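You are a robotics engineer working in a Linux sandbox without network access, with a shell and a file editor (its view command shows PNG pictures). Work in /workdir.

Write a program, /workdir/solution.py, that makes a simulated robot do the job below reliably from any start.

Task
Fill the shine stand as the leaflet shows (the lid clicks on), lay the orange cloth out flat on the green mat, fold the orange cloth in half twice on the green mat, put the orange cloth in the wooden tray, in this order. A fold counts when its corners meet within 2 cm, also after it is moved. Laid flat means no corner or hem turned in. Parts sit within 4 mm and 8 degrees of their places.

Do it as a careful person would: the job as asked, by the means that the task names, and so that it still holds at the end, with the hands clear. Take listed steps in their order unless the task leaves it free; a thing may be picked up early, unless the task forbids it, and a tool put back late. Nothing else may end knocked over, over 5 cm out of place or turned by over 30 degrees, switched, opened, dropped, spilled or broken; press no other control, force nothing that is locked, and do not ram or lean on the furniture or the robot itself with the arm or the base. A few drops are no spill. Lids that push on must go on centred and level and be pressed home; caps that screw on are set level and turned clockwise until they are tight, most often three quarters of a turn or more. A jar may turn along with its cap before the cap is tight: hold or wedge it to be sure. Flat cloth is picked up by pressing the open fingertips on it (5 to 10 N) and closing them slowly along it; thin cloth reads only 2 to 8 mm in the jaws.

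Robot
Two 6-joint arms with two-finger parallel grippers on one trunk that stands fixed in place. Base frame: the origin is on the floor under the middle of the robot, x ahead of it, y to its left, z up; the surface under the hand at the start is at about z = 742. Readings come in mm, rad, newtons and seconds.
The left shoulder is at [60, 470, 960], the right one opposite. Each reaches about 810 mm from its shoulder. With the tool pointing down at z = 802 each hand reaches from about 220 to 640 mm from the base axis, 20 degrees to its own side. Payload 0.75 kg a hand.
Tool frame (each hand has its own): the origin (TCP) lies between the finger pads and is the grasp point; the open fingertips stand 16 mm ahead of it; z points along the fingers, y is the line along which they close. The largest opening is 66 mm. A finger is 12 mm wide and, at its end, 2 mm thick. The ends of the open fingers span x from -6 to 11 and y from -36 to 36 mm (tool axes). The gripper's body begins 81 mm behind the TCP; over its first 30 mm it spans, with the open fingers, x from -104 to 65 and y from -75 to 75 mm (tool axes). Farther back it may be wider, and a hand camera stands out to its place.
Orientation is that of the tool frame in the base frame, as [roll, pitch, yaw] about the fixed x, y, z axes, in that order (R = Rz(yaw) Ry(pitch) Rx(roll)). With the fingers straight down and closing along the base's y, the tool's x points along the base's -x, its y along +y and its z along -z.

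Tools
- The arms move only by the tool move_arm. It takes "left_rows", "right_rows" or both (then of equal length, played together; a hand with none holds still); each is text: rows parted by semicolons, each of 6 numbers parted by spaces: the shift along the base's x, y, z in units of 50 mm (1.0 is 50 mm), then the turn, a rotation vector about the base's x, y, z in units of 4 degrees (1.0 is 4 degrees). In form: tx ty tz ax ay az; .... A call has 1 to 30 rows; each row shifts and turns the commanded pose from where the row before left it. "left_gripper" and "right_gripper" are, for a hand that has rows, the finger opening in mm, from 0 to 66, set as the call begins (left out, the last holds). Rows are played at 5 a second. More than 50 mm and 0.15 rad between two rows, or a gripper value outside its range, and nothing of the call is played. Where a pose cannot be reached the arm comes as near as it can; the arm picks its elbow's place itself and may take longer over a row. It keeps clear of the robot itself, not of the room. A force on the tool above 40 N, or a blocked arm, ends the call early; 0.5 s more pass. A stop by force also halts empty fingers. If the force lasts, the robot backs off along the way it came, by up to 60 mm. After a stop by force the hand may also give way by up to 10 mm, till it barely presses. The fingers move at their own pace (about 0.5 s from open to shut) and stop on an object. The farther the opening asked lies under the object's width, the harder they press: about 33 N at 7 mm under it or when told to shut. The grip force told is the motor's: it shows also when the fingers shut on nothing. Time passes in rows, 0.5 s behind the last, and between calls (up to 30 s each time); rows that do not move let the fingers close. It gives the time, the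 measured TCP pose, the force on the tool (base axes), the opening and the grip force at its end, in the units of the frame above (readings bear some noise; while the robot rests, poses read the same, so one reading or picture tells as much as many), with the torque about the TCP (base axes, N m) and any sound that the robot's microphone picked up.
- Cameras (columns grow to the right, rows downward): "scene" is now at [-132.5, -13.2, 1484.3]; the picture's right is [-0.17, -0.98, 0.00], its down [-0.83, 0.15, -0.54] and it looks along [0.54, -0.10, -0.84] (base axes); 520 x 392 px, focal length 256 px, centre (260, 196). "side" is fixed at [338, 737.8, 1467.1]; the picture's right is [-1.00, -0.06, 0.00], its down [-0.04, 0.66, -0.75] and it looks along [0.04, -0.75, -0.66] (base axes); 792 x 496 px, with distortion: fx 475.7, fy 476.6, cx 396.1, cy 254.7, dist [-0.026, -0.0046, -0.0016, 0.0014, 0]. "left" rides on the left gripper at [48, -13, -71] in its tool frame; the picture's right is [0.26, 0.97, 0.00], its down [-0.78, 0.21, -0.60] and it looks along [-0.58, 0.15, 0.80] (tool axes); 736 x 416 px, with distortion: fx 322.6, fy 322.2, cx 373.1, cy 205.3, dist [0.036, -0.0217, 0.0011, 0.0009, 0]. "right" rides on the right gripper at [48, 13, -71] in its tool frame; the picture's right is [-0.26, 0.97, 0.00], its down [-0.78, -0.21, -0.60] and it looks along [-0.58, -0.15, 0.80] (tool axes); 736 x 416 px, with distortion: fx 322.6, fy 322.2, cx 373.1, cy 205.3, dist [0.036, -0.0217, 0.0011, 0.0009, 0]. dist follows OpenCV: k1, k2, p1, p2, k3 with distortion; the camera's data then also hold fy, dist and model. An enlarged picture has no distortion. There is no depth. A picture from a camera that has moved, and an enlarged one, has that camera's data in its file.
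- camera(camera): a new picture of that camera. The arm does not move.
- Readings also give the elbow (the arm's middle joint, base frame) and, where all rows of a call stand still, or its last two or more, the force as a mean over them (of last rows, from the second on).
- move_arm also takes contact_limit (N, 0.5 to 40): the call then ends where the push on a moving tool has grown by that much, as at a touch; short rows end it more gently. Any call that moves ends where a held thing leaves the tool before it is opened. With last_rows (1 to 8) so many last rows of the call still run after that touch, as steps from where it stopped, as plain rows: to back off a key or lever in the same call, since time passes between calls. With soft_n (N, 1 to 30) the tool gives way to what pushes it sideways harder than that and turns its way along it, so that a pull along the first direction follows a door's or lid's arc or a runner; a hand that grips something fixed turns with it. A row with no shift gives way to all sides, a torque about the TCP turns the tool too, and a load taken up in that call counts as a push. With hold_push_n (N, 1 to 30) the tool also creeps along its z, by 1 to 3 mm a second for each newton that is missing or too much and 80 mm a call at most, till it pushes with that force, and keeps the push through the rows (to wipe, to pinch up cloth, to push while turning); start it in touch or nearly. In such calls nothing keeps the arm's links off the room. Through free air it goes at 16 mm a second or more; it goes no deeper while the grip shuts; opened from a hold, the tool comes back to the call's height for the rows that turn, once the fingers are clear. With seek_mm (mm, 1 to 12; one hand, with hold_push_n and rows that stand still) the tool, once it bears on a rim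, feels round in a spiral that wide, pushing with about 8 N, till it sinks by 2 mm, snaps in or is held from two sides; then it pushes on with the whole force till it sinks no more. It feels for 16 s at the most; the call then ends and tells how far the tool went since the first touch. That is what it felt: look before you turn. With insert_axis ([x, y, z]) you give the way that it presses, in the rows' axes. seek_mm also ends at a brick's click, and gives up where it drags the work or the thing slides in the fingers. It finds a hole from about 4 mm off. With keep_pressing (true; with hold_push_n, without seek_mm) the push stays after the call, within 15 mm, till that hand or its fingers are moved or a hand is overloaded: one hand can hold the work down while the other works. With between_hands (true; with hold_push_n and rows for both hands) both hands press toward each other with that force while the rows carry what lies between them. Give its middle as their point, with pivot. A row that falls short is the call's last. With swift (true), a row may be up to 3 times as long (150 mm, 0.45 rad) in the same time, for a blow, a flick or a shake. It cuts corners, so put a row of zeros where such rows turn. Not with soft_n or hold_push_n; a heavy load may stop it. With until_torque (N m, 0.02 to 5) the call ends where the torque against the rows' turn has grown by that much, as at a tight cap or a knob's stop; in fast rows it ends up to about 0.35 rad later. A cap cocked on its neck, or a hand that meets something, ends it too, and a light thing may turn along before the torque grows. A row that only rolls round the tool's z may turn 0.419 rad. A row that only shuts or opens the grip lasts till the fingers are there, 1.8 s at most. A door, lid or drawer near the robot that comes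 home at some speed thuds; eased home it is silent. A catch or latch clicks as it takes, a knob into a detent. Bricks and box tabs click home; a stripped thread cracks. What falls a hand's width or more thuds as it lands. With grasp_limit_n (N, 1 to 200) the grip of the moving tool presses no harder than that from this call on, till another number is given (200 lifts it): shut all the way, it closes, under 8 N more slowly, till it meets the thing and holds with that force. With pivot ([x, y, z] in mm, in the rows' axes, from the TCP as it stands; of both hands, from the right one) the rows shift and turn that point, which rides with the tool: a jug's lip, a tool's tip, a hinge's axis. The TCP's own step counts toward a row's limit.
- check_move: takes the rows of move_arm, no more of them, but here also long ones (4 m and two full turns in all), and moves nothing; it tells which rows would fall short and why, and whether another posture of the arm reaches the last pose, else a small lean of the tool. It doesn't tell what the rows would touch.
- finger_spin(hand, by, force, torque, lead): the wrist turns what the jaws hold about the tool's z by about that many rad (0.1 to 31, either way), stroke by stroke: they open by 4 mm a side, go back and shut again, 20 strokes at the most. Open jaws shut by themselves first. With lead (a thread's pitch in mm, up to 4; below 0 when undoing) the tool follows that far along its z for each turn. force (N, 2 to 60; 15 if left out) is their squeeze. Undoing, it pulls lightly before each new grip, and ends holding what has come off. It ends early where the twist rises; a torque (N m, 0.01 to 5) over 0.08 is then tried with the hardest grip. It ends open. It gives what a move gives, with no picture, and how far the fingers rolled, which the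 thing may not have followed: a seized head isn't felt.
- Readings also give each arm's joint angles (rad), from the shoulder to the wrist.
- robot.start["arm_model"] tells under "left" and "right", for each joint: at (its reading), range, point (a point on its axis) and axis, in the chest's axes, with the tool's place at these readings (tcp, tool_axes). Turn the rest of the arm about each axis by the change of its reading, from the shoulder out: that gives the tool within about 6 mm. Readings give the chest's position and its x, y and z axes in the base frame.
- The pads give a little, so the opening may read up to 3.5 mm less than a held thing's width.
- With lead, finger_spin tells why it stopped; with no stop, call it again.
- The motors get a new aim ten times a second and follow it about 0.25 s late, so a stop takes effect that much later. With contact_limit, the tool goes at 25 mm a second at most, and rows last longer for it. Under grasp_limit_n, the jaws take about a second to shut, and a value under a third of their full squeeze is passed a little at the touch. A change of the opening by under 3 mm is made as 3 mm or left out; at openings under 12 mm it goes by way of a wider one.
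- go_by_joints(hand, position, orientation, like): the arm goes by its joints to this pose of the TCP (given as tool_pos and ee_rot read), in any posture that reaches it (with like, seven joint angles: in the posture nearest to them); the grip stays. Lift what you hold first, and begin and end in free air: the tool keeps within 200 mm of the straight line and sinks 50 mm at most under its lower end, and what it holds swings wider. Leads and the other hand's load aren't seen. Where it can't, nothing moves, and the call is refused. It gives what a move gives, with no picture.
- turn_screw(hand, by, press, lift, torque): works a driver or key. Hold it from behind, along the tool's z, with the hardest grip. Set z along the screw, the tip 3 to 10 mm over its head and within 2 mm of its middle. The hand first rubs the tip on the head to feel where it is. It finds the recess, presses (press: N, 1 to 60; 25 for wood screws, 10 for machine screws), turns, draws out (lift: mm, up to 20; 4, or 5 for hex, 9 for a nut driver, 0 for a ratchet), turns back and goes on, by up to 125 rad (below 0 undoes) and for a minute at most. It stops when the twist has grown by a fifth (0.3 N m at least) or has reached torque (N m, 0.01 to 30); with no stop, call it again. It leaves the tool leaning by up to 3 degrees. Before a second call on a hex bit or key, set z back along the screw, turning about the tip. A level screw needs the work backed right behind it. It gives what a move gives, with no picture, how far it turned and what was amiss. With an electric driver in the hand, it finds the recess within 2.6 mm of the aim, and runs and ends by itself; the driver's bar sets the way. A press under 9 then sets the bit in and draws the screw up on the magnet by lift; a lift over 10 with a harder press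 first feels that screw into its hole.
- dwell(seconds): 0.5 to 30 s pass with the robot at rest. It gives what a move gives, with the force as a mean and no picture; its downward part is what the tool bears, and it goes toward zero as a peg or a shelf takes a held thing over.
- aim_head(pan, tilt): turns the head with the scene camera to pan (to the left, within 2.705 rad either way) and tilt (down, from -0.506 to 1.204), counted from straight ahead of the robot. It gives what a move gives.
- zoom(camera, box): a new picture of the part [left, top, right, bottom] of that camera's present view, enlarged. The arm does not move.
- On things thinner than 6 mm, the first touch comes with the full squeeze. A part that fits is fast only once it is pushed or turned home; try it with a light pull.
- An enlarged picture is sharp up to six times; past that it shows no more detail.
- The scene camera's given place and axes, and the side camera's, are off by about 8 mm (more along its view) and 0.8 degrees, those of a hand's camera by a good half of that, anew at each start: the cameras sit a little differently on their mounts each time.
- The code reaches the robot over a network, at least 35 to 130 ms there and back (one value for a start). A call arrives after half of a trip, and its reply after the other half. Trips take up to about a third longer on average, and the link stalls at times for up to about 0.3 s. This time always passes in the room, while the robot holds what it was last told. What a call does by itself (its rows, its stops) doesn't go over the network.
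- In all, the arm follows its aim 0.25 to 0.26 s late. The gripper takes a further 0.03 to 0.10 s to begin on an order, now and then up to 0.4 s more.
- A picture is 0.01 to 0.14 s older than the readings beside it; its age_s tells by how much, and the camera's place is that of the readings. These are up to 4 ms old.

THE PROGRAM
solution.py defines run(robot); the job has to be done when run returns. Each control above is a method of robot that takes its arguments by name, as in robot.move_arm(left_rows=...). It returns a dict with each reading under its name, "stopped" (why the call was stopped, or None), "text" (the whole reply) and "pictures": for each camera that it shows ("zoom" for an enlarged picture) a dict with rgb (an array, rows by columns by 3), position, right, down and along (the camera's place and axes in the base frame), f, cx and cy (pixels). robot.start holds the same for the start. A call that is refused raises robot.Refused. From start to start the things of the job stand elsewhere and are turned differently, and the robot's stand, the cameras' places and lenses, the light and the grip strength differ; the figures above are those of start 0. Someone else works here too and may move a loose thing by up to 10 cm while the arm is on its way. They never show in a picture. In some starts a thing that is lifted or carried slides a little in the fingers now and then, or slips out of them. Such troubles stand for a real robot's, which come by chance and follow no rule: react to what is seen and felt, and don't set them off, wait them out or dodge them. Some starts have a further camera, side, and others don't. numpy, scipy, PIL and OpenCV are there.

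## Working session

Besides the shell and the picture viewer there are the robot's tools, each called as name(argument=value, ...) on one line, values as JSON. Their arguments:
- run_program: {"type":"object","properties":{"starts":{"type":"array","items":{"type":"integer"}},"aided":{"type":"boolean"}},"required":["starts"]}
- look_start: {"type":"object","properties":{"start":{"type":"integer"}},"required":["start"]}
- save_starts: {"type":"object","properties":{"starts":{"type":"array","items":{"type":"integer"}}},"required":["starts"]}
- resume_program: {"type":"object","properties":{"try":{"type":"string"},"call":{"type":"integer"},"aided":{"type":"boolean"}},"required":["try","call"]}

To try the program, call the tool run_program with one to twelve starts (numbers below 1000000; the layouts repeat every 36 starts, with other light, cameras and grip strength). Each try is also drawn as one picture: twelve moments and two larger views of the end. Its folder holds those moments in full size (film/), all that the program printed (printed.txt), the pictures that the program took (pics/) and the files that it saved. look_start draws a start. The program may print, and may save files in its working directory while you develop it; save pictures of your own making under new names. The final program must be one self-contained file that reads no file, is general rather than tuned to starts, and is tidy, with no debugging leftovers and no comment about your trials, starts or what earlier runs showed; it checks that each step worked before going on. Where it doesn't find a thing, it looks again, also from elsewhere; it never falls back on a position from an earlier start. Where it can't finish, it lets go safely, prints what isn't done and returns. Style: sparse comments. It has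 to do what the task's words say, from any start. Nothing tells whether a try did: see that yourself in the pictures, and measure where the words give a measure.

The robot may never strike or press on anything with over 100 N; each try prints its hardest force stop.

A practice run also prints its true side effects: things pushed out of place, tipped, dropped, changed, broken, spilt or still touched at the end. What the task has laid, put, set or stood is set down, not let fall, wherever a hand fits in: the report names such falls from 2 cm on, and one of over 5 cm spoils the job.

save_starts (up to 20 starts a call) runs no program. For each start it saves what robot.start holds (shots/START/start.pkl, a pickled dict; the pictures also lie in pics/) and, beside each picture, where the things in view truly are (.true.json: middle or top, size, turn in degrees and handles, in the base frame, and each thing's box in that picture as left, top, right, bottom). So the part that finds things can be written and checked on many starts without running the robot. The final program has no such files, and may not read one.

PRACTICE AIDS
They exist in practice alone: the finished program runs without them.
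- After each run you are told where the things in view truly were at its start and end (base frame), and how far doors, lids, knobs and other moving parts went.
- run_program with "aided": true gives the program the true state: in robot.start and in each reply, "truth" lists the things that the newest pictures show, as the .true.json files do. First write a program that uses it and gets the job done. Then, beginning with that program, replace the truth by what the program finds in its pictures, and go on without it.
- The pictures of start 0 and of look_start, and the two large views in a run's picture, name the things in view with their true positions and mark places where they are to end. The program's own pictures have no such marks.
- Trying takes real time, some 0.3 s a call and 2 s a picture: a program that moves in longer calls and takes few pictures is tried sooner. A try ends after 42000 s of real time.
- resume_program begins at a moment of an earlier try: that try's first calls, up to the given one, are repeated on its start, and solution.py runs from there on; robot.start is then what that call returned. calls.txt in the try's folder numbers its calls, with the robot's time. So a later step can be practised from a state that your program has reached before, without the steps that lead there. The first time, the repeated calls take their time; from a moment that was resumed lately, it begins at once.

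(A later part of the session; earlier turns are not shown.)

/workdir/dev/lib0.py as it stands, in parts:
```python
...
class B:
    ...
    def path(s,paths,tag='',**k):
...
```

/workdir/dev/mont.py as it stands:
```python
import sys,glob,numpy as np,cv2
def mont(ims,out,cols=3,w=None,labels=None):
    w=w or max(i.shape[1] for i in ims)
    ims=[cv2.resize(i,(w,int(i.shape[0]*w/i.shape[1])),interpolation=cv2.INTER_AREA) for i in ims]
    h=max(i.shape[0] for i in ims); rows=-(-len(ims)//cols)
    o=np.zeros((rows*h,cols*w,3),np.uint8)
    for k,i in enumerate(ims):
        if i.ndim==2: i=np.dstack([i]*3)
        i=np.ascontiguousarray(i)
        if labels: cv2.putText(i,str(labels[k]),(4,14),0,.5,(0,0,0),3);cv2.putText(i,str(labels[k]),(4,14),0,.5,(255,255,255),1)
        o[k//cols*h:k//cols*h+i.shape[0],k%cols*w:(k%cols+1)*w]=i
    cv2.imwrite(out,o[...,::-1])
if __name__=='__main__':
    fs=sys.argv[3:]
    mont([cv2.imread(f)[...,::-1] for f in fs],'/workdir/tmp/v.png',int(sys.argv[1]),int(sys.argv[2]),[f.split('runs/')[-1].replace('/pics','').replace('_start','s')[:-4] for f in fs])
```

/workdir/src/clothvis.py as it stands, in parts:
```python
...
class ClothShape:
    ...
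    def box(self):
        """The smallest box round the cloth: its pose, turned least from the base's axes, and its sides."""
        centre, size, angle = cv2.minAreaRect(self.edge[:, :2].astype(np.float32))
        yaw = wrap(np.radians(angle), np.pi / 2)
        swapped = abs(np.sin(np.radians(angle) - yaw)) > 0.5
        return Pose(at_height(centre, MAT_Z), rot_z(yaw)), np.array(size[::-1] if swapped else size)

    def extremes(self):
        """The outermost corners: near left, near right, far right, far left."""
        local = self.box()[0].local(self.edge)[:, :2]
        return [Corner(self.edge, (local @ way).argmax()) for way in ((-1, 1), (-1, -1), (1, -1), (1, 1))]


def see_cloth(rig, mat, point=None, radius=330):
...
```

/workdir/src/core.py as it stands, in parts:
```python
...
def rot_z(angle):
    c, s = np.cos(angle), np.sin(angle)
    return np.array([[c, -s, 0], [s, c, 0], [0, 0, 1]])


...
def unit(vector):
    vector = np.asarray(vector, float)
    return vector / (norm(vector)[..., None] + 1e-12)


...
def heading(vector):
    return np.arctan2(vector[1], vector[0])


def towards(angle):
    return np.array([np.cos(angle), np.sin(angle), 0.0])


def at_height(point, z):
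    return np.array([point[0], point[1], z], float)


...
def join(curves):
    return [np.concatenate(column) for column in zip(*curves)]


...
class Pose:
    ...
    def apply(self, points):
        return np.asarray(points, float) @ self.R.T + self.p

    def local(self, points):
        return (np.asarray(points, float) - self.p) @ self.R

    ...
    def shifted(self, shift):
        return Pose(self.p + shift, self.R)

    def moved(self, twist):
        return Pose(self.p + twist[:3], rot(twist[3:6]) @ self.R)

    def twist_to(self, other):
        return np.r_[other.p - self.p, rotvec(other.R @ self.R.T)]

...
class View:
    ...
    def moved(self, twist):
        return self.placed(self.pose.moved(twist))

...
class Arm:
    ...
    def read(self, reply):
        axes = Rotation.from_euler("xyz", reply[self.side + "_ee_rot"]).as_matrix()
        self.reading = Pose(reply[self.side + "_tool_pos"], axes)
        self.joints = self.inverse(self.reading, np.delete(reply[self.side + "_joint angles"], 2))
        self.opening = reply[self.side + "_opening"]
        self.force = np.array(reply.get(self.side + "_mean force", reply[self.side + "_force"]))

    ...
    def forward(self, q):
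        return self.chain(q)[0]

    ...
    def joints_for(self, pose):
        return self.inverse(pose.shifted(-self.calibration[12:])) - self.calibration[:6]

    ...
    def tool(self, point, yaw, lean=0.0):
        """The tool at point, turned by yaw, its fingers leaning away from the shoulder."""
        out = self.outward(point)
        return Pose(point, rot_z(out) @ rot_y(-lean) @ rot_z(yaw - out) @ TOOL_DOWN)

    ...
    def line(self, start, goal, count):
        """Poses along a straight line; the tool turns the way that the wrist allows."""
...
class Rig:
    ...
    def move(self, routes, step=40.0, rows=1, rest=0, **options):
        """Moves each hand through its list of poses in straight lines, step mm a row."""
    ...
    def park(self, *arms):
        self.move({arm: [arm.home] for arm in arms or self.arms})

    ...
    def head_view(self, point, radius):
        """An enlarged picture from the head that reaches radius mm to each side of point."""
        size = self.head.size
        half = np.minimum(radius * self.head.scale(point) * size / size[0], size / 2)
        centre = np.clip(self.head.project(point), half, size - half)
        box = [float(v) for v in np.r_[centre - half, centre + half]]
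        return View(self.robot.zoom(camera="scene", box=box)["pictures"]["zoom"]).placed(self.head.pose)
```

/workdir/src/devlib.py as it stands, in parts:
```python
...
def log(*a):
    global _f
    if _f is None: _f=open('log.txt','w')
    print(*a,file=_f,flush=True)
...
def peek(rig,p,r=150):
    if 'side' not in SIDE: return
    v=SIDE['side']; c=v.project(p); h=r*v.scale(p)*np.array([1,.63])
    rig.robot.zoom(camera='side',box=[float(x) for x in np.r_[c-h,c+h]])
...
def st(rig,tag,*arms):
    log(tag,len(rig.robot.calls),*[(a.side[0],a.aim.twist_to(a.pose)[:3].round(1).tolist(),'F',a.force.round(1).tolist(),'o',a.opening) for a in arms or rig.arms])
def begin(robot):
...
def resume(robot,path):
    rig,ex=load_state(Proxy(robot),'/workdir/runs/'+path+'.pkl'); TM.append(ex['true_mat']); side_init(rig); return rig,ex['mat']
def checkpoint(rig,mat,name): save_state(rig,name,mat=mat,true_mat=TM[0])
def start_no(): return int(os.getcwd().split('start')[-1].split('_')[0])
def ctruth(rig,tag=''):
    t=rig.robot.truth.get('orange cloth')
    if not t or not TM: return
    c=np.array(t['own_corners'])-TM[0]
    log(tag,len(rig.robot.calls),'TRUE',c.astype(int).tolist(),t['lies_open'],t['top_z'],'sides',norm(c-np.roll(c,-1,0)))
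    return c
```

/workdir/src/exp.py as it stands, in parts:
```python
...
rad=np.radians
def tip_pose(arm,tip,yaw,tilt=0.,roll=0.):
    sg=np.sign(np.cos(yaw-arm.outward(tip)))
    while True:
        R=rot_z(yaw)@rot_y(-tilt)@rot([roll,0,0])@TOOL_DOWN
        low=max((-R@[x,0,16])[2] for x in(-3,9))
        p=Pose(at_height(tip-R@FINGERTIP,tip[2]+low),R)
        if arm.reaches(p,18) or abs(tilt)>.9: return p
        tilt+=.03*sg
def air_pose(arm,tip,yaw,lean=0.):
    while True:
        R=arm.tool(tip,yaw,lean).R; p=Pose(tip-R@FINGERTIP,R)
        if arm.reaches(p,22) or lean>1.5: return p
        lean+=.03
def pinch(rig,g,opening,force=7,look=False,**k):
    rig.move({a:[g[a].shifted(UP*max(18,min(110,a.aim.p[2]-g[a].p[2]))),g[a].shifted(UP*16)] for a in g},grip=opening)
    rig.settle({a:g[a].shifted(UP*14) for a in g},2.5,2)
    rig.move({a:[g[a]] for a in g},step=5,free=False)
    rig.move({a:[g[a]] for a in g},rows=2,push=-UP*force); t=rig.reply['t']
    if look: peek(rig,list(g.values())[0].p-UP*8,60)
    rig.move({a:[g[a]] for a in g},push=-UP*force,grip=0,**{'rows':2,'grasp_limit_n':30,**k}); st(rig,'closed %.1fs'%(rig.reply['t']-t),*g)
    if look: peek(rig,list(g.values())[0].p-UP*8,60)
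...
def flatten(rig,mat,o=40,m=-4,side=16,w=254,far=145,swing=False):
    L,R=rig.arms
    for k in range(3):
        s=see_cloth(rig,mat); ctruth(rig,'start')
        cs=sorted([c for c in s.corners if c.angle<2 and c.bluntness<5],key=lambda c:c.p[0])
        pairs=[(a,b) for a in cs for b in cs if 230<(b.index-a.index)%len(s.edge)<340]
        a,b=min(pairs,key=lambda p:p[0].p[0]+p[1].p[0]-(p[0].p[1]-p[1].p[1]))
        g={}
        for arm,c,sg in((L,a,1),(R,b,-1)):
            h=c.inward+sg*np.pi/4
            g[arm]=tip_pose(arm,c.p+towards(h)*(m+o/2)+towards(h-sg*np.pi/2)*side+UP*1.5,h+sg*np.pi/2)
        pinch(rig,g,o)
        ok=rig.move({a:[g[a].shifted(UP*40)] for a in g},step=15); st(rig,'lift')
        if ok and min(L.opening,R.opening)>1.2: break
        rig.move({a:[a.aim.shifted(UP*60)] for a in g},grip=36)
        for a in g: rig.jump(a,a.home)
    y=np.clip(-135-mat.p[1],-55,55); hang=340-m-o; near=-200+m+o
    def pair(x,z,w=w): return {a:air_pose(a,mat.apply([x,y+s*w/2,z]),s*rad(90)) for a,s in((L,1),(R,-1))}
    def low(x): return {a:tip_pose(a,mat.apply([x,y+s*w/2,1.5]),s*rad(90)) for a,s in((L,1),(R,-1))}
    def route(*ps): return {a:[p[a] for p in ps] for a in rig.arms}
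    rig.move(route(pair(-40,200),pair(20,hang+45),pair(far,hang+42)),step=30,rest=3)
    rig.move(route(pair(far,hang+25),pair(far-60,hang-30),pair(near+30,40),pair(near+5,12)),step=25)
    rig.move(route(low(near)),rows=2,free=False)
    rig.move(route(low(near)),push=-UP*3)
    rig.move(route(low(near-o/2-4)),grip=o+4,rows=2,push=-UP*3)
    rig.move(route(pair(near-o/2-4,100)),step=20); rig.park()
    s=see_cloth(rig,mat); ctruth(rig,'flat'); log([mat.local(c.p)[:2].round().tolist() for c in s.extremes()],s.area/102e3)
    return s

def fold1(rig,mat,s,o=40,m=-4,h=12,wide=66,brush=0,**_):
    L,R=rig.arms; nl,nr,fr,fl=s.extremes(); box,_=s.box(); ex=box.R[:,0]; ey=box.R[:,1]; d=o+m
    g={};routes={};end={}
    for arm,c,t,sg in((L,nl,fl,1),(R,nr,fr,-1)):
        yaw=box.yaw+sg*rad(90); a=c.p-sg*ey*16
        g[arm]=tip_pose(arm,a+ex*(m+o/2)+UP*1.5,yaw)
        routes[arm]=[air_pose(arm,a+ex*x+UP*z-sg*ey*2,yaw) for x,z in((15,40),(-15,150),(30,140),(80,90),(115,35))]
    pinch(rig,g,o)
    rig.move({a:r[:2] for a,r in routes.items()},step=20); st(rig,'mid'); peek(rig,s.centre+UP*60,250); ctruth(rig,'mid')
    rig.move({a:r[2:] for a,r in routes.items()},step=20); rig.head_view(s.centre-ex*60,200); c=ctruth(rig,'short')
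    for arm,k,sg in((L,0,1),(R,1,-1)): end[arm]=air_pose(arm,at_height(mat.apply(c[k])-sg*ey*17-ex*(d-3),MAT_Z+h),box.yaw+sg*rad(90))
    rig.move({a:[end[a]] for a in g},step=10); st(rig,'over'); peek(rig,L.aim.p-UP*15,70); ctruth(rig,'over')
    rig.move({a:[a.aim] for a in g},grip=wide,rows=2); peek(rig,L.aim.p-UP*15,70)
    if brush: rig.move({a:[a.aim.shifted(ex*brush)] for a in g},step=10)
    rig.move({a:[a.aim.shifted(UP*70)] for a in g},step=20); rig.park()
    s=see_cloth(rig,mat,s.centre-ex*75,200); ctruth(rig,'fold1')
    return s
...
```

```bash
cd /workdir && cut -c1-260 runs/013*/log.txt
```

```text
start 6 TRUE [[157, 45, 2], [199, -108, 1], [-13, -178, 1], [-114, 71, 1]] 0.53 783.0 sides [158.7 223.3 268.7 272.2]
7 10.2 [ 425.4 -253.3  775.5] [ 1.1  1.6  0.   0.1 -0.  -0.3] q [ 28.5  32.  101.1   3.7  46.8  73.3] F [ 1.4 -0.1  1.5] o 40.0 []
8 11.7 [ 425.4 -253.3  759.5] [ 0.3  0.9 -0.2  0.  -0.2 -0.2] q [ 28.5  34.  101.5   3.4  44.4  73.4] F [2.1 0.  1.1] o 40.0 []
9 12.7 [ 425.4 -253.3  759.5] [ 0.2  0.7 -1.4  0.1 -0.4 -0.2] q [ 28.5  34.1 101.8   3.4  43.9  73.5] F [-0.1  0.2 10. ] o 40.3 []
10 13.9 [ 425.4 -253.3  759.5] [-0.7  1.1 -1.3 -0.  -0.2 -0.2] q [ 28.6  34.1 101.8   3.4  44.1  73.5] F [ 0.  -0.2 10.1] o 2.3 []
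closed 1.2s 10 ('l', [0.3, 1.2, -0.9], 'F', [-1.9, 4.7, 9.8], 'o', 2.3) ('r', [-0.7, 1.1, -1.3], 'F', [0.0, -0.2, 10.1], 'o', 2.3)
11 15.1 [ 425.4 -253.3  799.5] [ 0.3  1.7 -0.3 -0.1 -0.  -0.3] q [ 28.6  29.  100.8   3.4  50.3  73.6] F [-1.1 -0.7 -3.3] o 2.3 []
lift 11 ('l', [-0.5, 0.8, -1.6], 'F', [1.1, -1.4, -2.4], 'o', 2.1) ('r', [0.3, 1.7, -0.3], 'F', [-1.1, -0.7, -3.3], 'o', 2.3)
12 19.9 [ 578.  -268.1 1102.4] [ 0.9  3.2 -3.3 -0.1  0.2 -0.3] q [ 19.6  29.3  42.3   3.8  86.3 114.3] F [-9.  -2.9 -5. ] o 2.1 []
13 24.7 [ 279.6 -264.   770. ] [ 3.5  1.6  2.3  0.5 -0.7 -0. ] q [ 40.1  17.1 131.4   3.4  30.7 134.6] F [0.9 0.  1.9] o 2.1 []
14 25.7 [ 274.6 -264.   759.5] [ 1.9 -0.3  0.6  0.3 -0.3  0.1] q [ 40.6  18.9 132.5   3.6  28.3 134.7] F [1.4 0.2 2.4] o 2.1 []
15 26.5 [ 274.6 -264.   759.5] [ 1.7 -0.3 -0.1  0.2 -0.3  0. ] q [ 40.7  19.1 132.4   3.4  28.2 135.1] F [2.1 0.6 4.8] o 2.1 []
16 27.6 [ 250.6 -263.8  759.5] [ 1.9 -0.2  0.7  0.1 -0.2  0.1] q [ 43.9  17.2 136.    3.5  26.7 138.2] F [ 3.9  1.5 -3.2] o 43.7 []
17 29.3 [ 250.6 -263.8  858. ] [ 1.2 -0.2 -1.3 -0.1 -0.1 -0.2] q [ 44.1  -0.2 132.5   3.3  47.8 138.8] F [-0.8 -0.8 -4. ] o 43.7 []
18 32.5 [ 290. -470. 1030.] [-2.5  0.1 -0.8 -0.2 -0.  -0.3] q [ -2.9 -23.5 118.8   3.3  84.8   1.7] F [-2.5  1.5 -2.5] o 43.7 []
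flat 19 TRUE [[154, 119, 2], [158, -165, 1], [-186, -185, 1], [-184, 106, 1]] 0.97 755.0 sides [284.  344.6 291.  338.3]
[[-184.0, 105.0], [-186.0, -188.0], [156.0, -165.0], [152.0, 118.0]] 0.9766257919958456
```

```bash
cd /workdir && python3 - <<'E'
s=open('/workdir/src/exp.py').read()
s=s[:s.index('def fold1')]
s=s.replace("far=145","far=170").replace("near=-200+m+o","near=-208+m+o").replace("step=30,rest=3","step=30,rest=7")
s+='''
def fold(rig,mat,E,spots,length,xf,far_idx,o=40,m=-4,h=18,wide=26,brush=45,over=0,iron=0,z0=1.5):
    """E: pose of the held edge (x = fold direction); spots: arm -> (point on edge, yaw)"""
    ex=E.R[:,0]; d=o+m; r=length/2-d-6; H=r+7
    pinch(rig,{a:tip_pose(a,p+ex*(m+o/2)+UP*z0,y) for a,(p,y) in spots.items()},o)
    mid=np.mean([p for p,_ in spots.values()],0)
    def route(*xz): return {a:[air_pose(a,p+unit(mid-p)*2+ex*x+UP*z,y) for x,z in xz] for a,(p,y) in spots.items()}
    xh=xf-(length-d)+.43*H
    rig.move(route((16,30),((16+xh)/2,H*.7),(xh,H)),step=20); st(rig,'pulled'); ctruth2(rig,mid,'pulled')
    rig.move(route((xf-d-r,H)),step=20); rig.head_view(mid+ex*120,230); c=ctruth(rig,'apex')
    xe=np.mean([(mat.apply(c[k])-mid)@ex for k in far_idx]); log('far',xf,xe); xe+=over-d
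    rig.move(route((xe-.6*r,.8*H),(xe-.3*r,.56*H),(xe-.09*r,.3*H),(xe,h)),step=15); st(rig,'over'); rig.head_view(mid+ex*120,200); ctruth(rig,'over')
    rig.move(route((xe,h)),grip=wide,rows=1)
    rig.move(route((xe+brush,h)),step=10)
    if iron:
        ctruth2(rig,mid,'brushed'); rig.robot.dwell(seconds=5); ctruth2(rig,mid,'5s')
        g={a:[tip_pose(a,p+ex*(xe+d-8+wide/2)+UP*iron,y)] for a,(p,y) in spots.items()}
        rig.move(g,step=5,free=False); rig.move(g,rows=5,push=-UP*5); ctruth2(rig,mid,'iron')
    rig.move({a:[a.aim.shifted(UP*80)] for a in spots},step=20); rig.park()
def ctruth2(rig,p,tag): peek(rig,p+UP*50,220); return ctruth(rig,tag)
def fold1(rig,mat,s,**k):
    L,R=rig.arms; nl,nr,fr,fl=s.extremes(); E=Pose((nl.p+nr.p)/2,rot_z(heading(nl.p-nr.p)-np.pi/2)); ey=E.R[:,1]
    xf=max(mat.p[0]-200,300)+168-E.p[0]
    fold(rig,mat,E,{L:(nl.p-ey*16,E.yaw+rad(90)),R:(nr.p+ey*16,E.yaw-rad(90))},350,xf,(0,1),**k)
    s=see_cloth(rig,mat,E.apply([xf-85,0,0]),200); ctruth(rig,'fold1')
    return s
def fold2(rig,mat,s,near=26,**k):
    L,R=rig.arms; nl,nr,fr,fl=s.extremes(); box,size=s.box(); log(size,box.yaw*57); ex=box.R[:,0]
    E=Pose((nl.p+fl.p)/2,rot_z(box.yaw-np.pi/2))
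    def on_edge(x):
        q=box.local(s.edge); q=q[(abs(q[:,0]-x)<5)&(q[:,1]>0)]; return at_height(box.apply([x,q[:,1].max(),0]),MAT_Z)
    fold(rig,mat,E,{L:(on_edge(box.local(nl.p)[0]+near),box.yaw+rad(180)),R:(on_edge(box.local(fl.p)[0]-22),box.yaw)},290,150,(1,2),z0=2.5,**k)
    s=see_cloth(rig,mat,E.apply([75,0,0]),150); ctruth(rig,'fold2')
    return s
def tray(rig,mat,s,o3=44,yaw=0,ins=20,z=38,**_):
    R=rig.right; box,size=s.box(); T=Pose(mat.apply([-30,-350,3]),mat.R); c=s.extremes()[2].p
    cl=towards(box.yaw+rad(90+yaw))
    a=c+cl*(o3/2-4)-box.R[:,0]*ins
    pinch(rig,{R:tip_pose(R,a+UP*3,box.yaw+rad(yaw))},o3)
    r=[a+UP*15,at_height(T.apply([20,190,0]),MAT_Z+20),T.apply([20,140,z]),T.apply([25,30,z]),T.apply([50,-30,z-10]),T.apply([80,-58,12])]
    r=[air_pose(R,p,T.yaw+rad(yaw+y)) for p,y in zip(r,(0,-30,-30,-30,-20,-10))]
    rig.move({R:r[:3]},step=20); st(rig,'mid',R); ctruth2(rig,R.aim.p-UP*60+[0,70,0],'rim')
    rig.move({R:r[3:4]},step=20); ctruth2(rig,R.aim.p-UP*60+[0,70,0],'in')
    rig.move({R:r[4:]},step=20)
    rig.move({R:[R.aim]},grip=40,rows=2)
    rig.move({R:[R.aim.shifted(UP*70)]},step=20); rig.move({R:[R.tool([200,-650,1000],-.5)]})
    rig.head_view(T.p,170); ctruth(rig,'tray')
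'''
open('/workdir/src/exp.py','w').write(s)
E
cat > solution.py <<'E'
import sys; sys.path.insert(0,'/workdir/src')
from exp import *
V={0:(dict(iron=3),dict(h=22),dict()),1:(dict(h=14),dict(h=18,near=36),dict(yaw=45,ins=0,o3=50)),14:(dict(h=22),dict(h=26,o=46,near=20),dict(yaw=45,ins=0,o3=60))}
def run(robot):
    rig,mat=begin(robot); v=V[start_no()]
    if start_no()==14:
        R=rig.right
        for r in (200,240,280,400):
            for y in (100,130,150,165):
                ps=R.line(R.aim,R.tool(at_height(R.shoulder+towards(.6)*r,760),.6-rad(y)),6); c=R.command; rows=[]
                for p in ps:
                    t=c.twist_to(R.forward(R.joints_for(p))); c=c.moved(t); rows.append(" ".join("%.4f"%v for v in np.r_[t[:3]/50,np.degrees(t[3:])/4]))
                log(r,y,len(rows),rig.robot.check_move(right_rows=";".join(rows))['text'][:200])
    s=flatten(rig,mat); checkpoint(rig,mat,'flat')
    s=fold1(rig,mat,s,**v[0]); checkpoint(rig,mat,'fold1')
    s=fold2(rig,mat,s,**v[1]); checkpoint(rig,mat,'fold2')
    tray(rig,mat,s,**v[2])
E
cat > dev/logs.sh <<'E'
#!/bin/bash
for d in /workdir/runs/$1*; do basename $d; grep -v "^start\|^\[\[\|^state" $d/log.txt | sed "s/'F', \[[^]]*\], //g; s/sides.*//; s/np.float64//g" | cut -c1-${2:-220}; done
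E
chmod +x dev/logs.sh
```

```text
(no output)
```

run_program(starts=[0,1,14], aided=true)

```text
start 0: the program ran to its end; ended at 123 s after 73 calls; force stops 0; side effects: none; picture: runs/014_start0/film.png
truly, at the start (base frame, mm): small wax tin middle [300.0, 303.0, 754.0], turned -103.0 degrees; white lotion bottle middle [324.0, 372.0, 775.0], turned -62.0 degrees; red shine brush middle [318.0, 179.0, 755.0], turned 57.0 degrees; dauber middle [405.0, 330.0, 797.0], turned -90.0 degrees; blue tin lid middle [480.0, 353.0, 745.0], turned -23.0 degrees; orange cloth middle [514.0, -100.0, 753.0], its own corners [[633.0, -42.0, 745.0], [636.0, -200.0, 743.0], [414.0, -211.0, 743.0], [396.0, 55.0, 743.0]], 52% lying open; green mat top [495.0, -100.0, 742.0], turned -90.0 degrees; wooden tray top [465.0, -450.0, 745.0], turned -90.0 degrees; steel shank middle [355.0, 450.0, 762.0], turned 0.0 degrees
truly, at the end (base frame, mm): small wax tin middle [300.0, 303.0, 754.0], turned -103.0 degrees; white lotion bottle middle [324.0, 372.0, 775.0], turned -62.0 degrees; red shine brush middle [318.0, 179.0, 755.0], turned 57.0 degrees; dauber middle [405.0, 330.0, 797.0], turned -90.0 degrees; blue tin lid middle [480.0, 353.0, 745.0], turned -23.0 degrees; orange cloth middle [383.0, -134.0, 744.0], its own corners [[475.0, 20.0, 744.0], [463.0, -271.0, 743.0], [451.0, -282.0, 761.0], [462.0, 8.0, 759.0]], 51% lying open; green mat top [495.0, -100.0, 742.0], turned -90.0 degrees; wooden tray top [465.0, -450.0, 745.0], turned -90.0 degrees; pale heel lift middle [355.0, 541.0, 763.0], turned -90.0 degrees; steel shank middle [355.0, 450.0, 762.0], turned 0.0 degrees; wooden tray middle [465.0, -450.0, 753.0], turned -90.0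 degrees; dark heel lift middle [355.0, 636.0, 763.0], turned -90.0 degrees; dark heel lift middle [460.0, 541.0, 763.0], turned -90.0 degrees; cork filler middle [460.0, 450.0, 762.0], turned 0.0 degrees; pale heel lift middle [460.0, 636.0, 763.0], turned -90.0 degrees; steel toe plate middle [566.0, 538.0, 761.0], turned -90.0 degrees

start 1: the program ran to its end; ended at 112 s after 66 calls; force stops 0; side effects: none; picture: runs/014_start1/film.png
truly, at the start (base frame, mm): small wax tin middle [241.0, 160.0, 754.0], turned 138.0 degrees; white lotion bottle middle [260.0, 334.0, 775.0], turned 57.0 degrees; red shine brush middle [347.0, 161.0, 756.0], turned 128.0 degrees; dauber middle [355.0, 330.0, 797.0], turned -90.0 degrees; blue tin lid middle [252.0, 263.0, 745.0], turned 96.0 degrees; orange cloth middle [457.0, -59.0, 753.0], its own corners [[545.0, 43.0, 744.0], [607.0, -102.0, 743.0], [417.0, -199.0, 743.0], [280.0, 29.0, 743.0]], 52% lying open; green mat top [445.0, -100.0, 742.0], turned -90.0 degrees; wooden tray top [415.0, -450.0, 745.0], turned -90.0 degrees; cork filler middle [410.0, 450.0, 762.0], turned 0.0 degrees; steel shank middle [305.0, 450.0, 762.0], turned 0.0 degrees; dark heel lift middle [410.0, 541.0, 763.0], turned -90.0 degrees; steel toe plate middle [516.0, 538.0, 761.0], turned -90.0 degrees; pale heel lift middle [305.0, 541.0, 763.0], turned -90.0 degrees; pale heel lift middle [410.0, 636.0, 763.0], turned -90.0 degrees; ribbed top piece middle [515.0, 636.0, 763.0], turned -90.0 degrees; dark heel lift middle [305.0, 636.0, 763.0], turned -90.0 degrees
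truly, at the end (base frame, mm): small wax tin middle [241.0, 160.0, 754.0], turned 138.0 degrees; white lotion bottle middle [260.0, 334.0, 775.0], turned 57.0 degrees; red shine brush middle [347.0, 161.0, 756.0], turned 128.0 degrees; dauber middle [355.0, 330.0, 797.0], turned -90.0 degrees; blue tin lid middle [252.0, 263.0, 745.0], turned 96.0 degrees; orange cloth middle [423.0, -143.0, 744.0], its own corners [[518.0, 9.0, 743.0], [506.0, -281.0, 743.0], [500.0, -289.0, 758.0], [501.0, 3.0, 758.0]], 52% lying open; green mat top [445.0, -100.0, 742.0], turned -90.0 degrees; wooden tray top [415.0, -450.0, 745.0], turned -90.0 degrees; wooden tray middle [415.0, -450.0, 753.0], turned -90.0 degrees; pale heel lift middle [305.0, 541.0, 763.0], turned -90.0 degrees; steel shank middle [305.0, 450.0, 762.0], turned 0.0 degrees; dark heel lift middle [410.0, 541.0, 763.0], turned -90.0 degrees; cork filler middle [410.0, 450.0, 762.0], turned 0.0 degrees; dark heel lift middle [305.0, 636.0, 763.0], turned -90.0 degrees; pale heel lift middle [410.0, 636.0, 763.0], turned -90.0 degrees; steel toe plate middle [516.0, 538.0, 761.0], turned -90.0 degrees

start 14: the program ran to its end; ended at 115 s after 81 calls; force stops 0; side effects: none; picture: runs/014_start14/film.png
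truly, at the start (base frame, mm): small wax tin middle [255.0, 252.0, 754.0], turned 127.0 degrees; white lotion bottle middle [319.0, 380.0, 775.0], turned 158.0 degrees; red shine brush middle [340.0, 201.0, 755.0], turned -108.0 degrees; dauber middle [355.0, 330.0, 797.0], turned -90.0 degrees; blue tin lid middle [245.0, 359.0, 745.0], turned -142.0 degrees; orange cloth middle [498.0, -142.0, 753.0], its own corners [[602.0, -55.0, 744.0], [644.0, -208.0, 743.0], [432.0, -278.0, 743.0], [331.0, -29.0, 743.0]], 53% lying open; green mat top [445.0, -100.0, 742.0], turned -90.0 degrees; wooden tray top [415.0, -450.0, 745.0], turned -90.0 degrees; cork filler middle [410.0, 450.0, 762.0], turned 0.0 degrees; steel shank middle [305.0, 450.0, 762.0], turned 0.0 degrees; dark heel lift middle [410.0, 541.0, 763.0], turned -90.0 degrees; pale heel lift middle [305.0, 541.0, 763.0], turned -90.0 degrees; steel toe plate middle [516.0, 538.0, 761.0], turned -90.0 degrees
truly, at the end (base frame, mm): small wax tin middle [255.0, 252.0, 754.0], turned 127.0 degrees; white lotion bottle middle [319.0, 380.0, 775.0], turned 158.0 degrees; red shine brush middle [340.0, 201.0, 755.0], turned -108.0 degrees; dauber middle [355.0, 330.0, 797.0], turned -90.0 degrees; blue tin lid middle [245.0, 359.0, 745.0], turned -142.0 degrees; orange cloth middle [455.0, -425.0, 761.0], its own corners [[513.0, -506.0, 784.0], [437.0, -335.0, 741.0], [486.0, -535.0, 757.0], [497.0, -539.0, 776.0]], 29% lying open; green mat top [445.0, -100.0, 742.0], turned -90.0 degrees; wooden tray top [415.0, -450.0, 745.0], turned -90.0 degrees; steel shank middle [305.0, 450.0, 762.0], turned 0.0 degrees; wooden tray middle [415.0, -450.0, 753.0], turned -90.0 degrees; pale heel lift middle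 [305.0, 541.0, 763.0], turned -90.0 degrees; cork filler middle [410.0, 450.0, 762.0], turned 0.0 degrees; dark heel lift middle [410.0, 541.0, 763.0], turned -90.0 degrees; dark heel lift middle [305.0, 636.0, 763.0], turned -90.0 degrees; pale heel lift middle [410.0, 636.0, 763.0], turned -90.0 degrees; steel toe plate middle [516.0, 538.0, 761.0], turned -90.0 degrees
```

```bash
cd /workdir; dev/logs.sh 014; python3 dev/mont.py 4 400 $(for d in runs/014_*; do ls $d/pics/*zoom.png | sed -n 2p;  ls $d/pics/*zoom.png | tail -8 | sed -n '1p;3p;4p;5p;6p;7p;8p'; done)
```

```text
014_start0
closed 1.2s 11 ('l', [0.7, 0.6, -0.2], 'o', 2.3) ('r', [-0.1, -1.4, -0.1], 'o', 2.3)
lift 12 ('l', [1.9, -0.3, 3.5], 'o', 2.3) ('r', [2.5, 0.7, -0.0], 'o', 2.3)
flat 20 TRUE [[157, 126, 2], [156, -166, 1], [-197, -178, 1], [-190, 114, 2]] 0.99 755.0 
closed 1.2s 24 ('l', [1.3, 0.2, -0.2], 'o', 2.3) ('r', [-1.3, -0.6, -0.5], 'o', 2.3)
pulled 25 ('l', [-0.7, -0.5, -2.7], 'o', 2.3) ('r', [3.1, -0.3, -1.1], 'o', 2.3)
pulled 26 TRUE [[-18, 118, 2], [-31, -171, 1], [-287, -173, 139], [-283, 115, 140]] 0.77 896.0 
apex 28 TRUE [[-18, 118, 2], [-31, -171, 1], [-205, -173, 142], [-198, 112, 141]] 0.56 898.0 
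far 161.92651684873522 169.3118785611613
over 29 ('l', [0.5, -2.3, -0.5], 'o', 2.3) ('r', [0.1, -2.1, -1.5], 'o', 2.3)
over 30 TRUE [[-18, 118, 2], [-31, -171, 1], [-65, -181, 16], [-56, 105, 17]] 0.5 774.0 
brushed 33 TRUE [[-18, 118, 2], [-31, -171, 1], [-44, -182, 19], [-27, 107, 15]] 0.52 761.0 
5s 35 TRUE [[-18, 118, 2], [-31, -171, 1], [-44, -182, 19], [-25, 107, 14]] 0.52 761.0 
iron 38 TRUE [[-19, 118, 1], [-31, -171, 0], [-49, -182, 18], [-23, 107, 8]] 0.51 760.0 
fold1 41 TRUE [[-20, 120, 2], [-32, -171, 1], [-44, -182, 19], [-33, 108, 17]] 0.51 761.0 
[180.5 312.7] -2.7222706162638364
STOPPED 42 stopped in row 26 (left hand): the arm was blocked (arm near the other arm); the commanded pose is now the measured one
closed 1.2s 47 ('l', [0.4, 10.2, 50.1], 'o', 0.0) ('r', [-3.1, -11.7, 59.7], 'o', 0.0)
pulled 48 ('l', [4.2, 6.9, 60.8], 'o', 0.0) ('r', [0.9, -5.2, 69.2], 'o', 0.0)
pulled 49 TRUE [[-20, 120, 2], [-32, -171, 1], [-44, -182, 19], [-33, 108, 17]] 0.51 761.0 
apex 51 TRUE [[-20, 120, 2], [-32, -171, 1], [-44, -182, 19], [-33, 108, 17]] 0.51 761.0 
far 150 288.63251189597037
over 52 ('l', [-4.2, 6.3, 88.9], 'o', 0.0) ('r', [3.4, -1.6, 81.3], 'o', 0.0)
over 53 TRUE [[-20, 120, 2], [-32, -171, 1], [-44, -182, 19], [-33, 108, 17]] 0.51 761.0 
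fold2 58 TRUE [[-20, 120, 2], [-32, -171, 1], [-44, -182, 19], [-33, 108, 17]] 0.51 761.0 
closed 1.2s 64 ('r', [-8.9, -5.4, 64.4], 'o', 0.0)
mid 65 ('r', [1.9, 4.6, 77.9], 'o', 0.0)
rim 66 TRUE [[-20, 120, 2], [-32, -171, 1], [-44, -182, 19], [-33, 108, 17]] 0.51 761.0 
in 68 TRUE [[-20, 120, 2], [-32, -171, 1], [-44, -182, 19], [-33, 108, 17]] 0.51 761.0 
STOPPED 72 stopped in row 11 (right hand): the arm was blocked; the commanded pose is now the measured one
tray 73 TRUE [[-20, 120, 2], [-32, -171, 1], [-44, -182, 19], [-33, 108, 17]] 0.51 761.0 
014_start1
closed 1.1s 10 ('l', [2.7, 1.0, 0.5], 'o', 2.5) ('r', [-0.2, 1.2, 0.1], 'o', 2.5)
lift 11 ('l', [1.3, -0.5, 1.3], 'o', 2.5) ('r', [-0.5, 0.6, -1.5], 'o', 2.5)
flat 19 TRUE [[159, 116, 3], [156, -177, 1], [-195, -187, 1], [-193, 102, 1]] 0.99 753.0 
closed 1.1s 23 ('l', [2.3, 0.5, 0.3], 'o', 2.5) ('r', [-0.3, 0.5, 0.2], 'o', 2.5)
pulled 24 ('l', [1.5, 0.4, -0.6], 'o', 2.2) ('r', [-0.1, 0.3, -0.6], 'o', 2.2)
pulled 25 TRUE [[73, 109, 3], [61, -180, 1], [-198, -184, 139], [-195, 101, 139]] 0.79 896.0 
apex 27 TRUE [[73, 109, 3], [61, -180, 1], [-113, -186, 138], [-109, 101, 138]] 0.56 894.0 
far 251.21431528995518 261.29031982341746
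over 28 ('l', [-0.9, 0.9, -0.8], 'o', 2.2) ('r', [-0.4, -0.4, -1.7], 'o', 2.2)
over 29 TRUE [[73, 109, 1], [61, -180, 1], [30, -186, 12], [31, 100, 9]] 0.51 768.0 
fold1 34 TRUE [[73, 109, 1], [61, -181, 1], [55, -189, 16], [56, 103, 16]] 0.52 758.0 
[182.4 307.7] -1.127321282594683
STOPPED 35 stopped in row 26 (left hand): the arm was blocked (arm near the other arm); the commanded pose is now the measured one
closed 1.2s 40 ('l', [-5.9, 17.9, 58.7], 'o', 0.0) ('r', [-10.7, -22.5, 66.7], 'o', 0.0)
pulled 41 ('l', [5.8, 13.3, 73.1], 'o', 0.0) ('r', [-0.2, -11.7, 95.0], 'o', 0.0)
pulled 42 TRUE [[73, 109, 1], [61, -181, 1], [55, -189, 16], [56, 103, 16]] 0.52 758.0 
apex 44 TRUE [[73, 109, 1], [61, -181, 1], [55, -189, 16], [56, 103, 16]] 0.52 758.0 
far 150 290.2600441785141
over 45 ('l', [-6.5, 38.5, 103.8], 'o', 0.0) ('r', [0.1, 3.8, 113.6], 'o', 0.0)
over 46 TRUE [[73, 109, 1], [61, -181, 1], [55, -189, 16], [56, 103, 16]] 0.52 758.0 
fold2 51 TRUE [[73, 109, 1], [61, -181, 1], [55, -189, 16], [56, 103, 16]] 0.52 758.0 
closed 1.2s 57 ('r', [-10.5, -2.5, 97.4], 'o', 0.0)
mid 58 ('r', [-3.1, 3.7, 116.0], 'o', 0.0)
rim 59 TRUE [[73, 109, 1], [61, -181, 1], [55, -189, 16], [56, 103, 16]] 0.52 758.0 
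in 61 TRUE [[73, 109, 1], [61, -181, 1], [55, -189, 16], [56, 103, 16]] 0.52 758.0 
STOPPED 65 stopped in row 9 (right hand): the arm was blocked; the commanded pose is now the measured one
tray 66 TRUE [[73, 109, 1], [61, -181, 1], [55, -189, 16], [56, 103, 16]] 0.52 758.0 
014_start14
200 100 10 right hand would fall short: row 9, 10 (row 9: the arm would meet the robot's body; short by 6.0 mm and 0.017 rad; no clear posture reaches the last pose from here; it does with the tool turned by [-0
200 130 14 right hand would fall short: row 13, 14 (row 13: the arm would meet the robot's body; short by 5.0 mm and 0.035 rad; no clear posture reaches the last pose from here; it does with the tool turned by [
200 150 17 right hand would fall short: row 16, 17 (row 16: the arm would meet the robot's body; short by 16.0 mm and 0.105 rad; no clear posture reaches the last pose from here; it does with the tool turned by 
200 165 19 right hand would fall short: row 18, 19 (row 18: the arm would meet the robot's body; short by 15.0 mm and 0.122 rad; no clear posture reaches the last pose from here; it does with the tool turned by 
240 100 10 every row is in reach
240 130 14 every row is in reach
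240 150 17 every row is in reach
240 165 19 every row is in reach
280 100 10 every row is in reach
280 130 14 every row is in reach
280 150 17 every row is in reach
280 165 19 every row is in reach
400 100 10 every row is in reach
400 130 14 every row is in reach
400 150 17 every row is in reach
400 165 19 every row is in reach
closed 1.2s 26 ('l', [1.3, 0.3, -0.8], 'o', 2.3) ('r', [-1.3, 0.9, -1.1], 'o', 2.3)
lift 27 ('l', [0.5, 0.1, -0.8], 'o', 2.1) ('r', [-0.0, 1.6, -0.6], 'o', 2.1)
flat 35 TRUE [[158, 118, 2], [159, -172, 1], [-194, -185, 1], [-192, 108, 1]] 1.0 754.0 
closed 1.3s 40 ('l', [1.2, 0.8, -0.9], 'o', 2.3) ('r', [2.4, -1.1, -0.4], 'o', 2.3)
pulled 41 ('l', [1.4, 1.3, 1.0], 'o', 2.1) ('r', [1.5, 0.5, 0.2], 'o', 2.3)
pulled 42 TRUE [[41, 111, 2], [30, -177, 1], [-226, -181, 140], [-221, 107, 143]] 0.77 900.0 
apex 44 TRUE [[41, 111, 2], [31, -177, 1], [-142, -184, 139], [-135, 106, 141]] 0.55 898.0 
far 223.99981936390122 231.2893102037532
over 45 ('l', [-0.7, -1.1, 1.3], 'o', 2.1) ('r', [-1.7, -1.2, -1.4], 'o', 2.3)
over 46 TRUE [[41, 111, 2], [31, -177, 1], [-3, -185, 21], [0, 102, 20]] 0.49 780.0 
fold1 51 TRUE [[41, 112, 2], [31, -177, 1], [22, -187, 17], [28, 104, 18]] 0.51 760.0 
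[182.7 309.4] -2.6505450302052678
closed 5.8s 57 ('l', [0.4, 0.3, -1.6], 'o', 6.2) ('r', [1.2, -4.0, -1.8], 'o', 4.4)
pulled 58 ('l', [-0.2, -2.0, 1.0], 'o', 4.4) ('r', [-1.0, -1.1, -1.1], 'o', 3.9)
pulled 59 TRUE [[38, 169, 103], [29, -53, 1], [21, -62, 16], [34, 165, 109]] 0.39 872.0 
apex 61 TRUE [[35, 103, 99], [29, -52, 1], [21, -61, 16], [32, 101, 105]] 0.31 870.0 
far 150 162.52509997986823
over 62 ('l', [3.5, 1.6, 3.3], 'o', 4.4) ('r', [-0.5, 0.1, -1.2], 'o', 3.9)
over 63 TRUE [[31, -6, 18], [29, -52, 1], [26, -61, 13], [28, -7, 25]] 0.26 795.0 
fold2 68 TRUE [[35, -39, 23], [29, -52, 1], [29, -62, 5], [31, -53, 18]] 0.26 767.0 
closed 2.2s 72 ('r', [-4.7, 4.9, -1.2], 'o', 3.9)
mid 73 ('r', [1.8, 1.0, -0.3], 'o', 3.6)
rim 74 TRUE [[14, -200, 67], [-7, -235, 1], [-21, -216, 57], [-14, -213, 65]] 0.25 817.0 
in 76 TRUE [[20, -311, 71], [-8, -235, -1], [-15, -327, 60], [-7, -324, 68]] 0.25 821.0 
STOPPED 80 stopped in row 10 (right hand): the arm was blocked; the commanded pose is now the measured one
tray 81 TRUE [[68, -406, 42], [-8, -235, -1], [41, -435, 15], [52, -439, 34]] 0.29 797.0 
```

View /workdir/tmp/v.png

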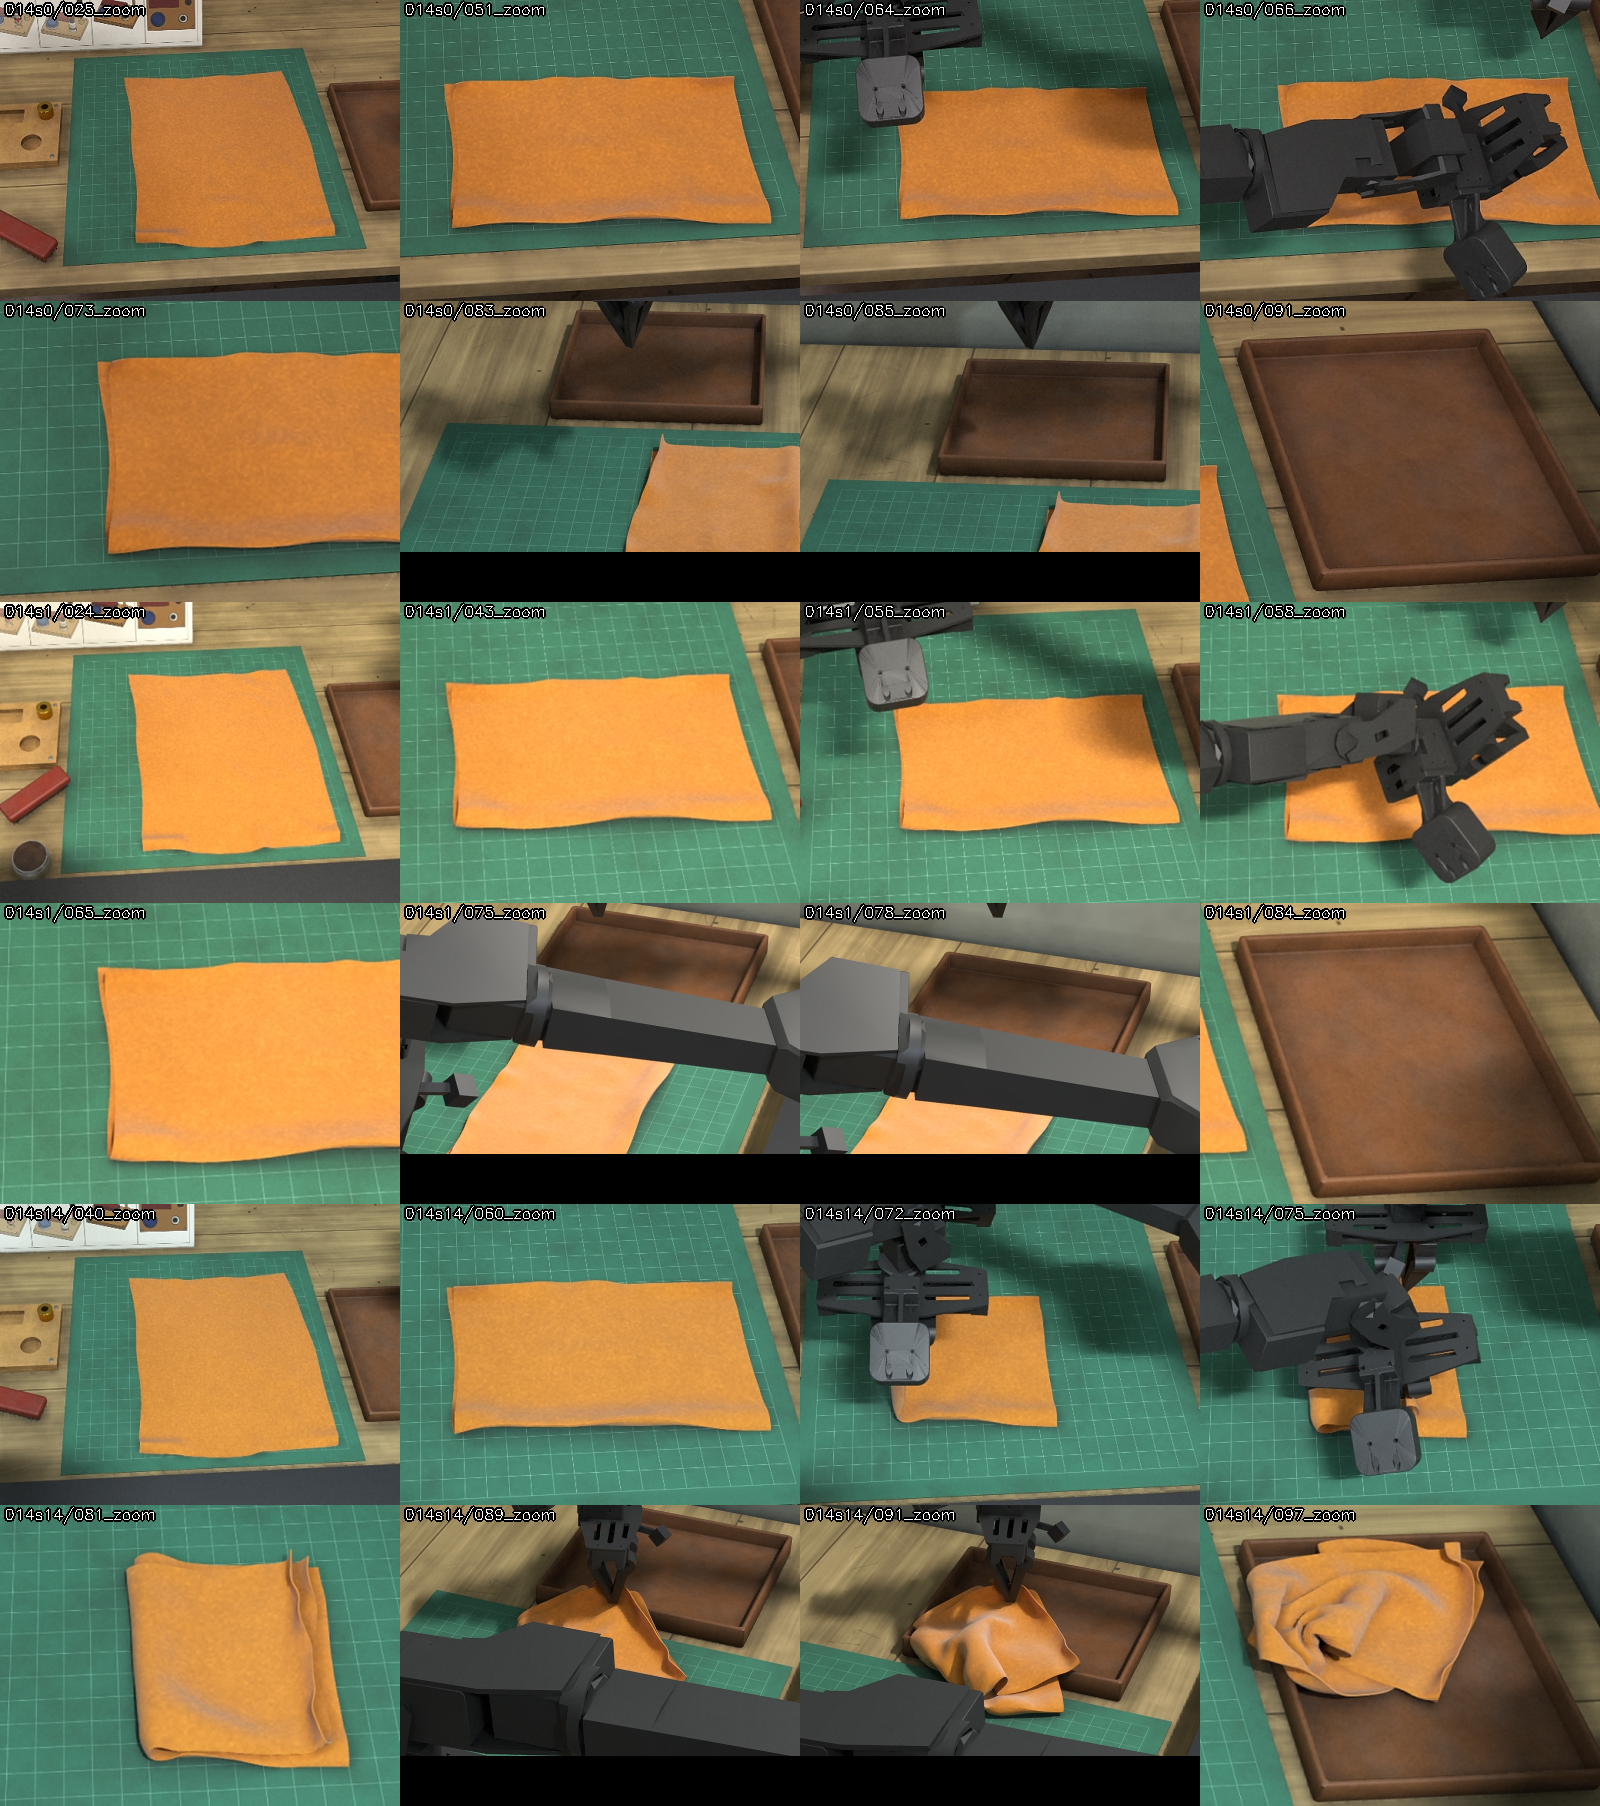

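```bash
cd /workdir
cat > solution.py <<'E'
import sys; sys.path.insert(0,'/workdir/src')
from exp import *
def run(robot):
    rig,mat=resume(robot,'014_start14/fold2'); R=rig.right
    s=see_cloth(rig,mat,mat.apply([-50,20,0]),150); ctruth(rig,'fold2')
    box,size=s.box(); T=Pose(mat.apply([-30,-350,3]),mat.R); c=s.extremes()[2].p; log(mat.local(c),size)
    o=56; roll=rad(7); z=36
    a=c+box.R[:,1]*(o/2-4)-box.R[:,0]*22
    g=tip_pose(R,a+UP*(o/2*np.sin(roll)),box.yaw,0,roll); log(g.apply([[3,o/2,16],[3,-o/2,16]]))
    pinch(rig,{R:g},o,look=True); rig.head_view(a,70)
    r=[a+UP*12,at_height(T.apply([0,190,0]),MAT_Z+15),T.apply([-5,135,z]),T.apply([-5,40,z]),T.apply([10,-40,z-10]),T.apply([75,-58,12])]
    r=[air_pose(R,p,T.yaw+rad(y)) for p,y in zip(r,(0,-30,-40,-40,-30,-10))]
    rig.move({R:r[:3]},step=20); st(rig,'mid',R); ctruth2(rig,R.aim.p-UP*90+[0,70,0],'rim')
    rig.move({R:r[3:4]},step=20); ctruth2(rig,R.aim.p-UP*90+[0,70,0],'in')
    rig.move({R:r[4:]},step=20)
    rig.move({R:[R.aim]},grip=40,rows=2)
    rig.move({R:[R.aim.shifted(UP*70)]},step=20); rig.park(R)
    rig.head_view(T.p,170); ctruth(rig,'tray')
E
```

```text
(no output)
```

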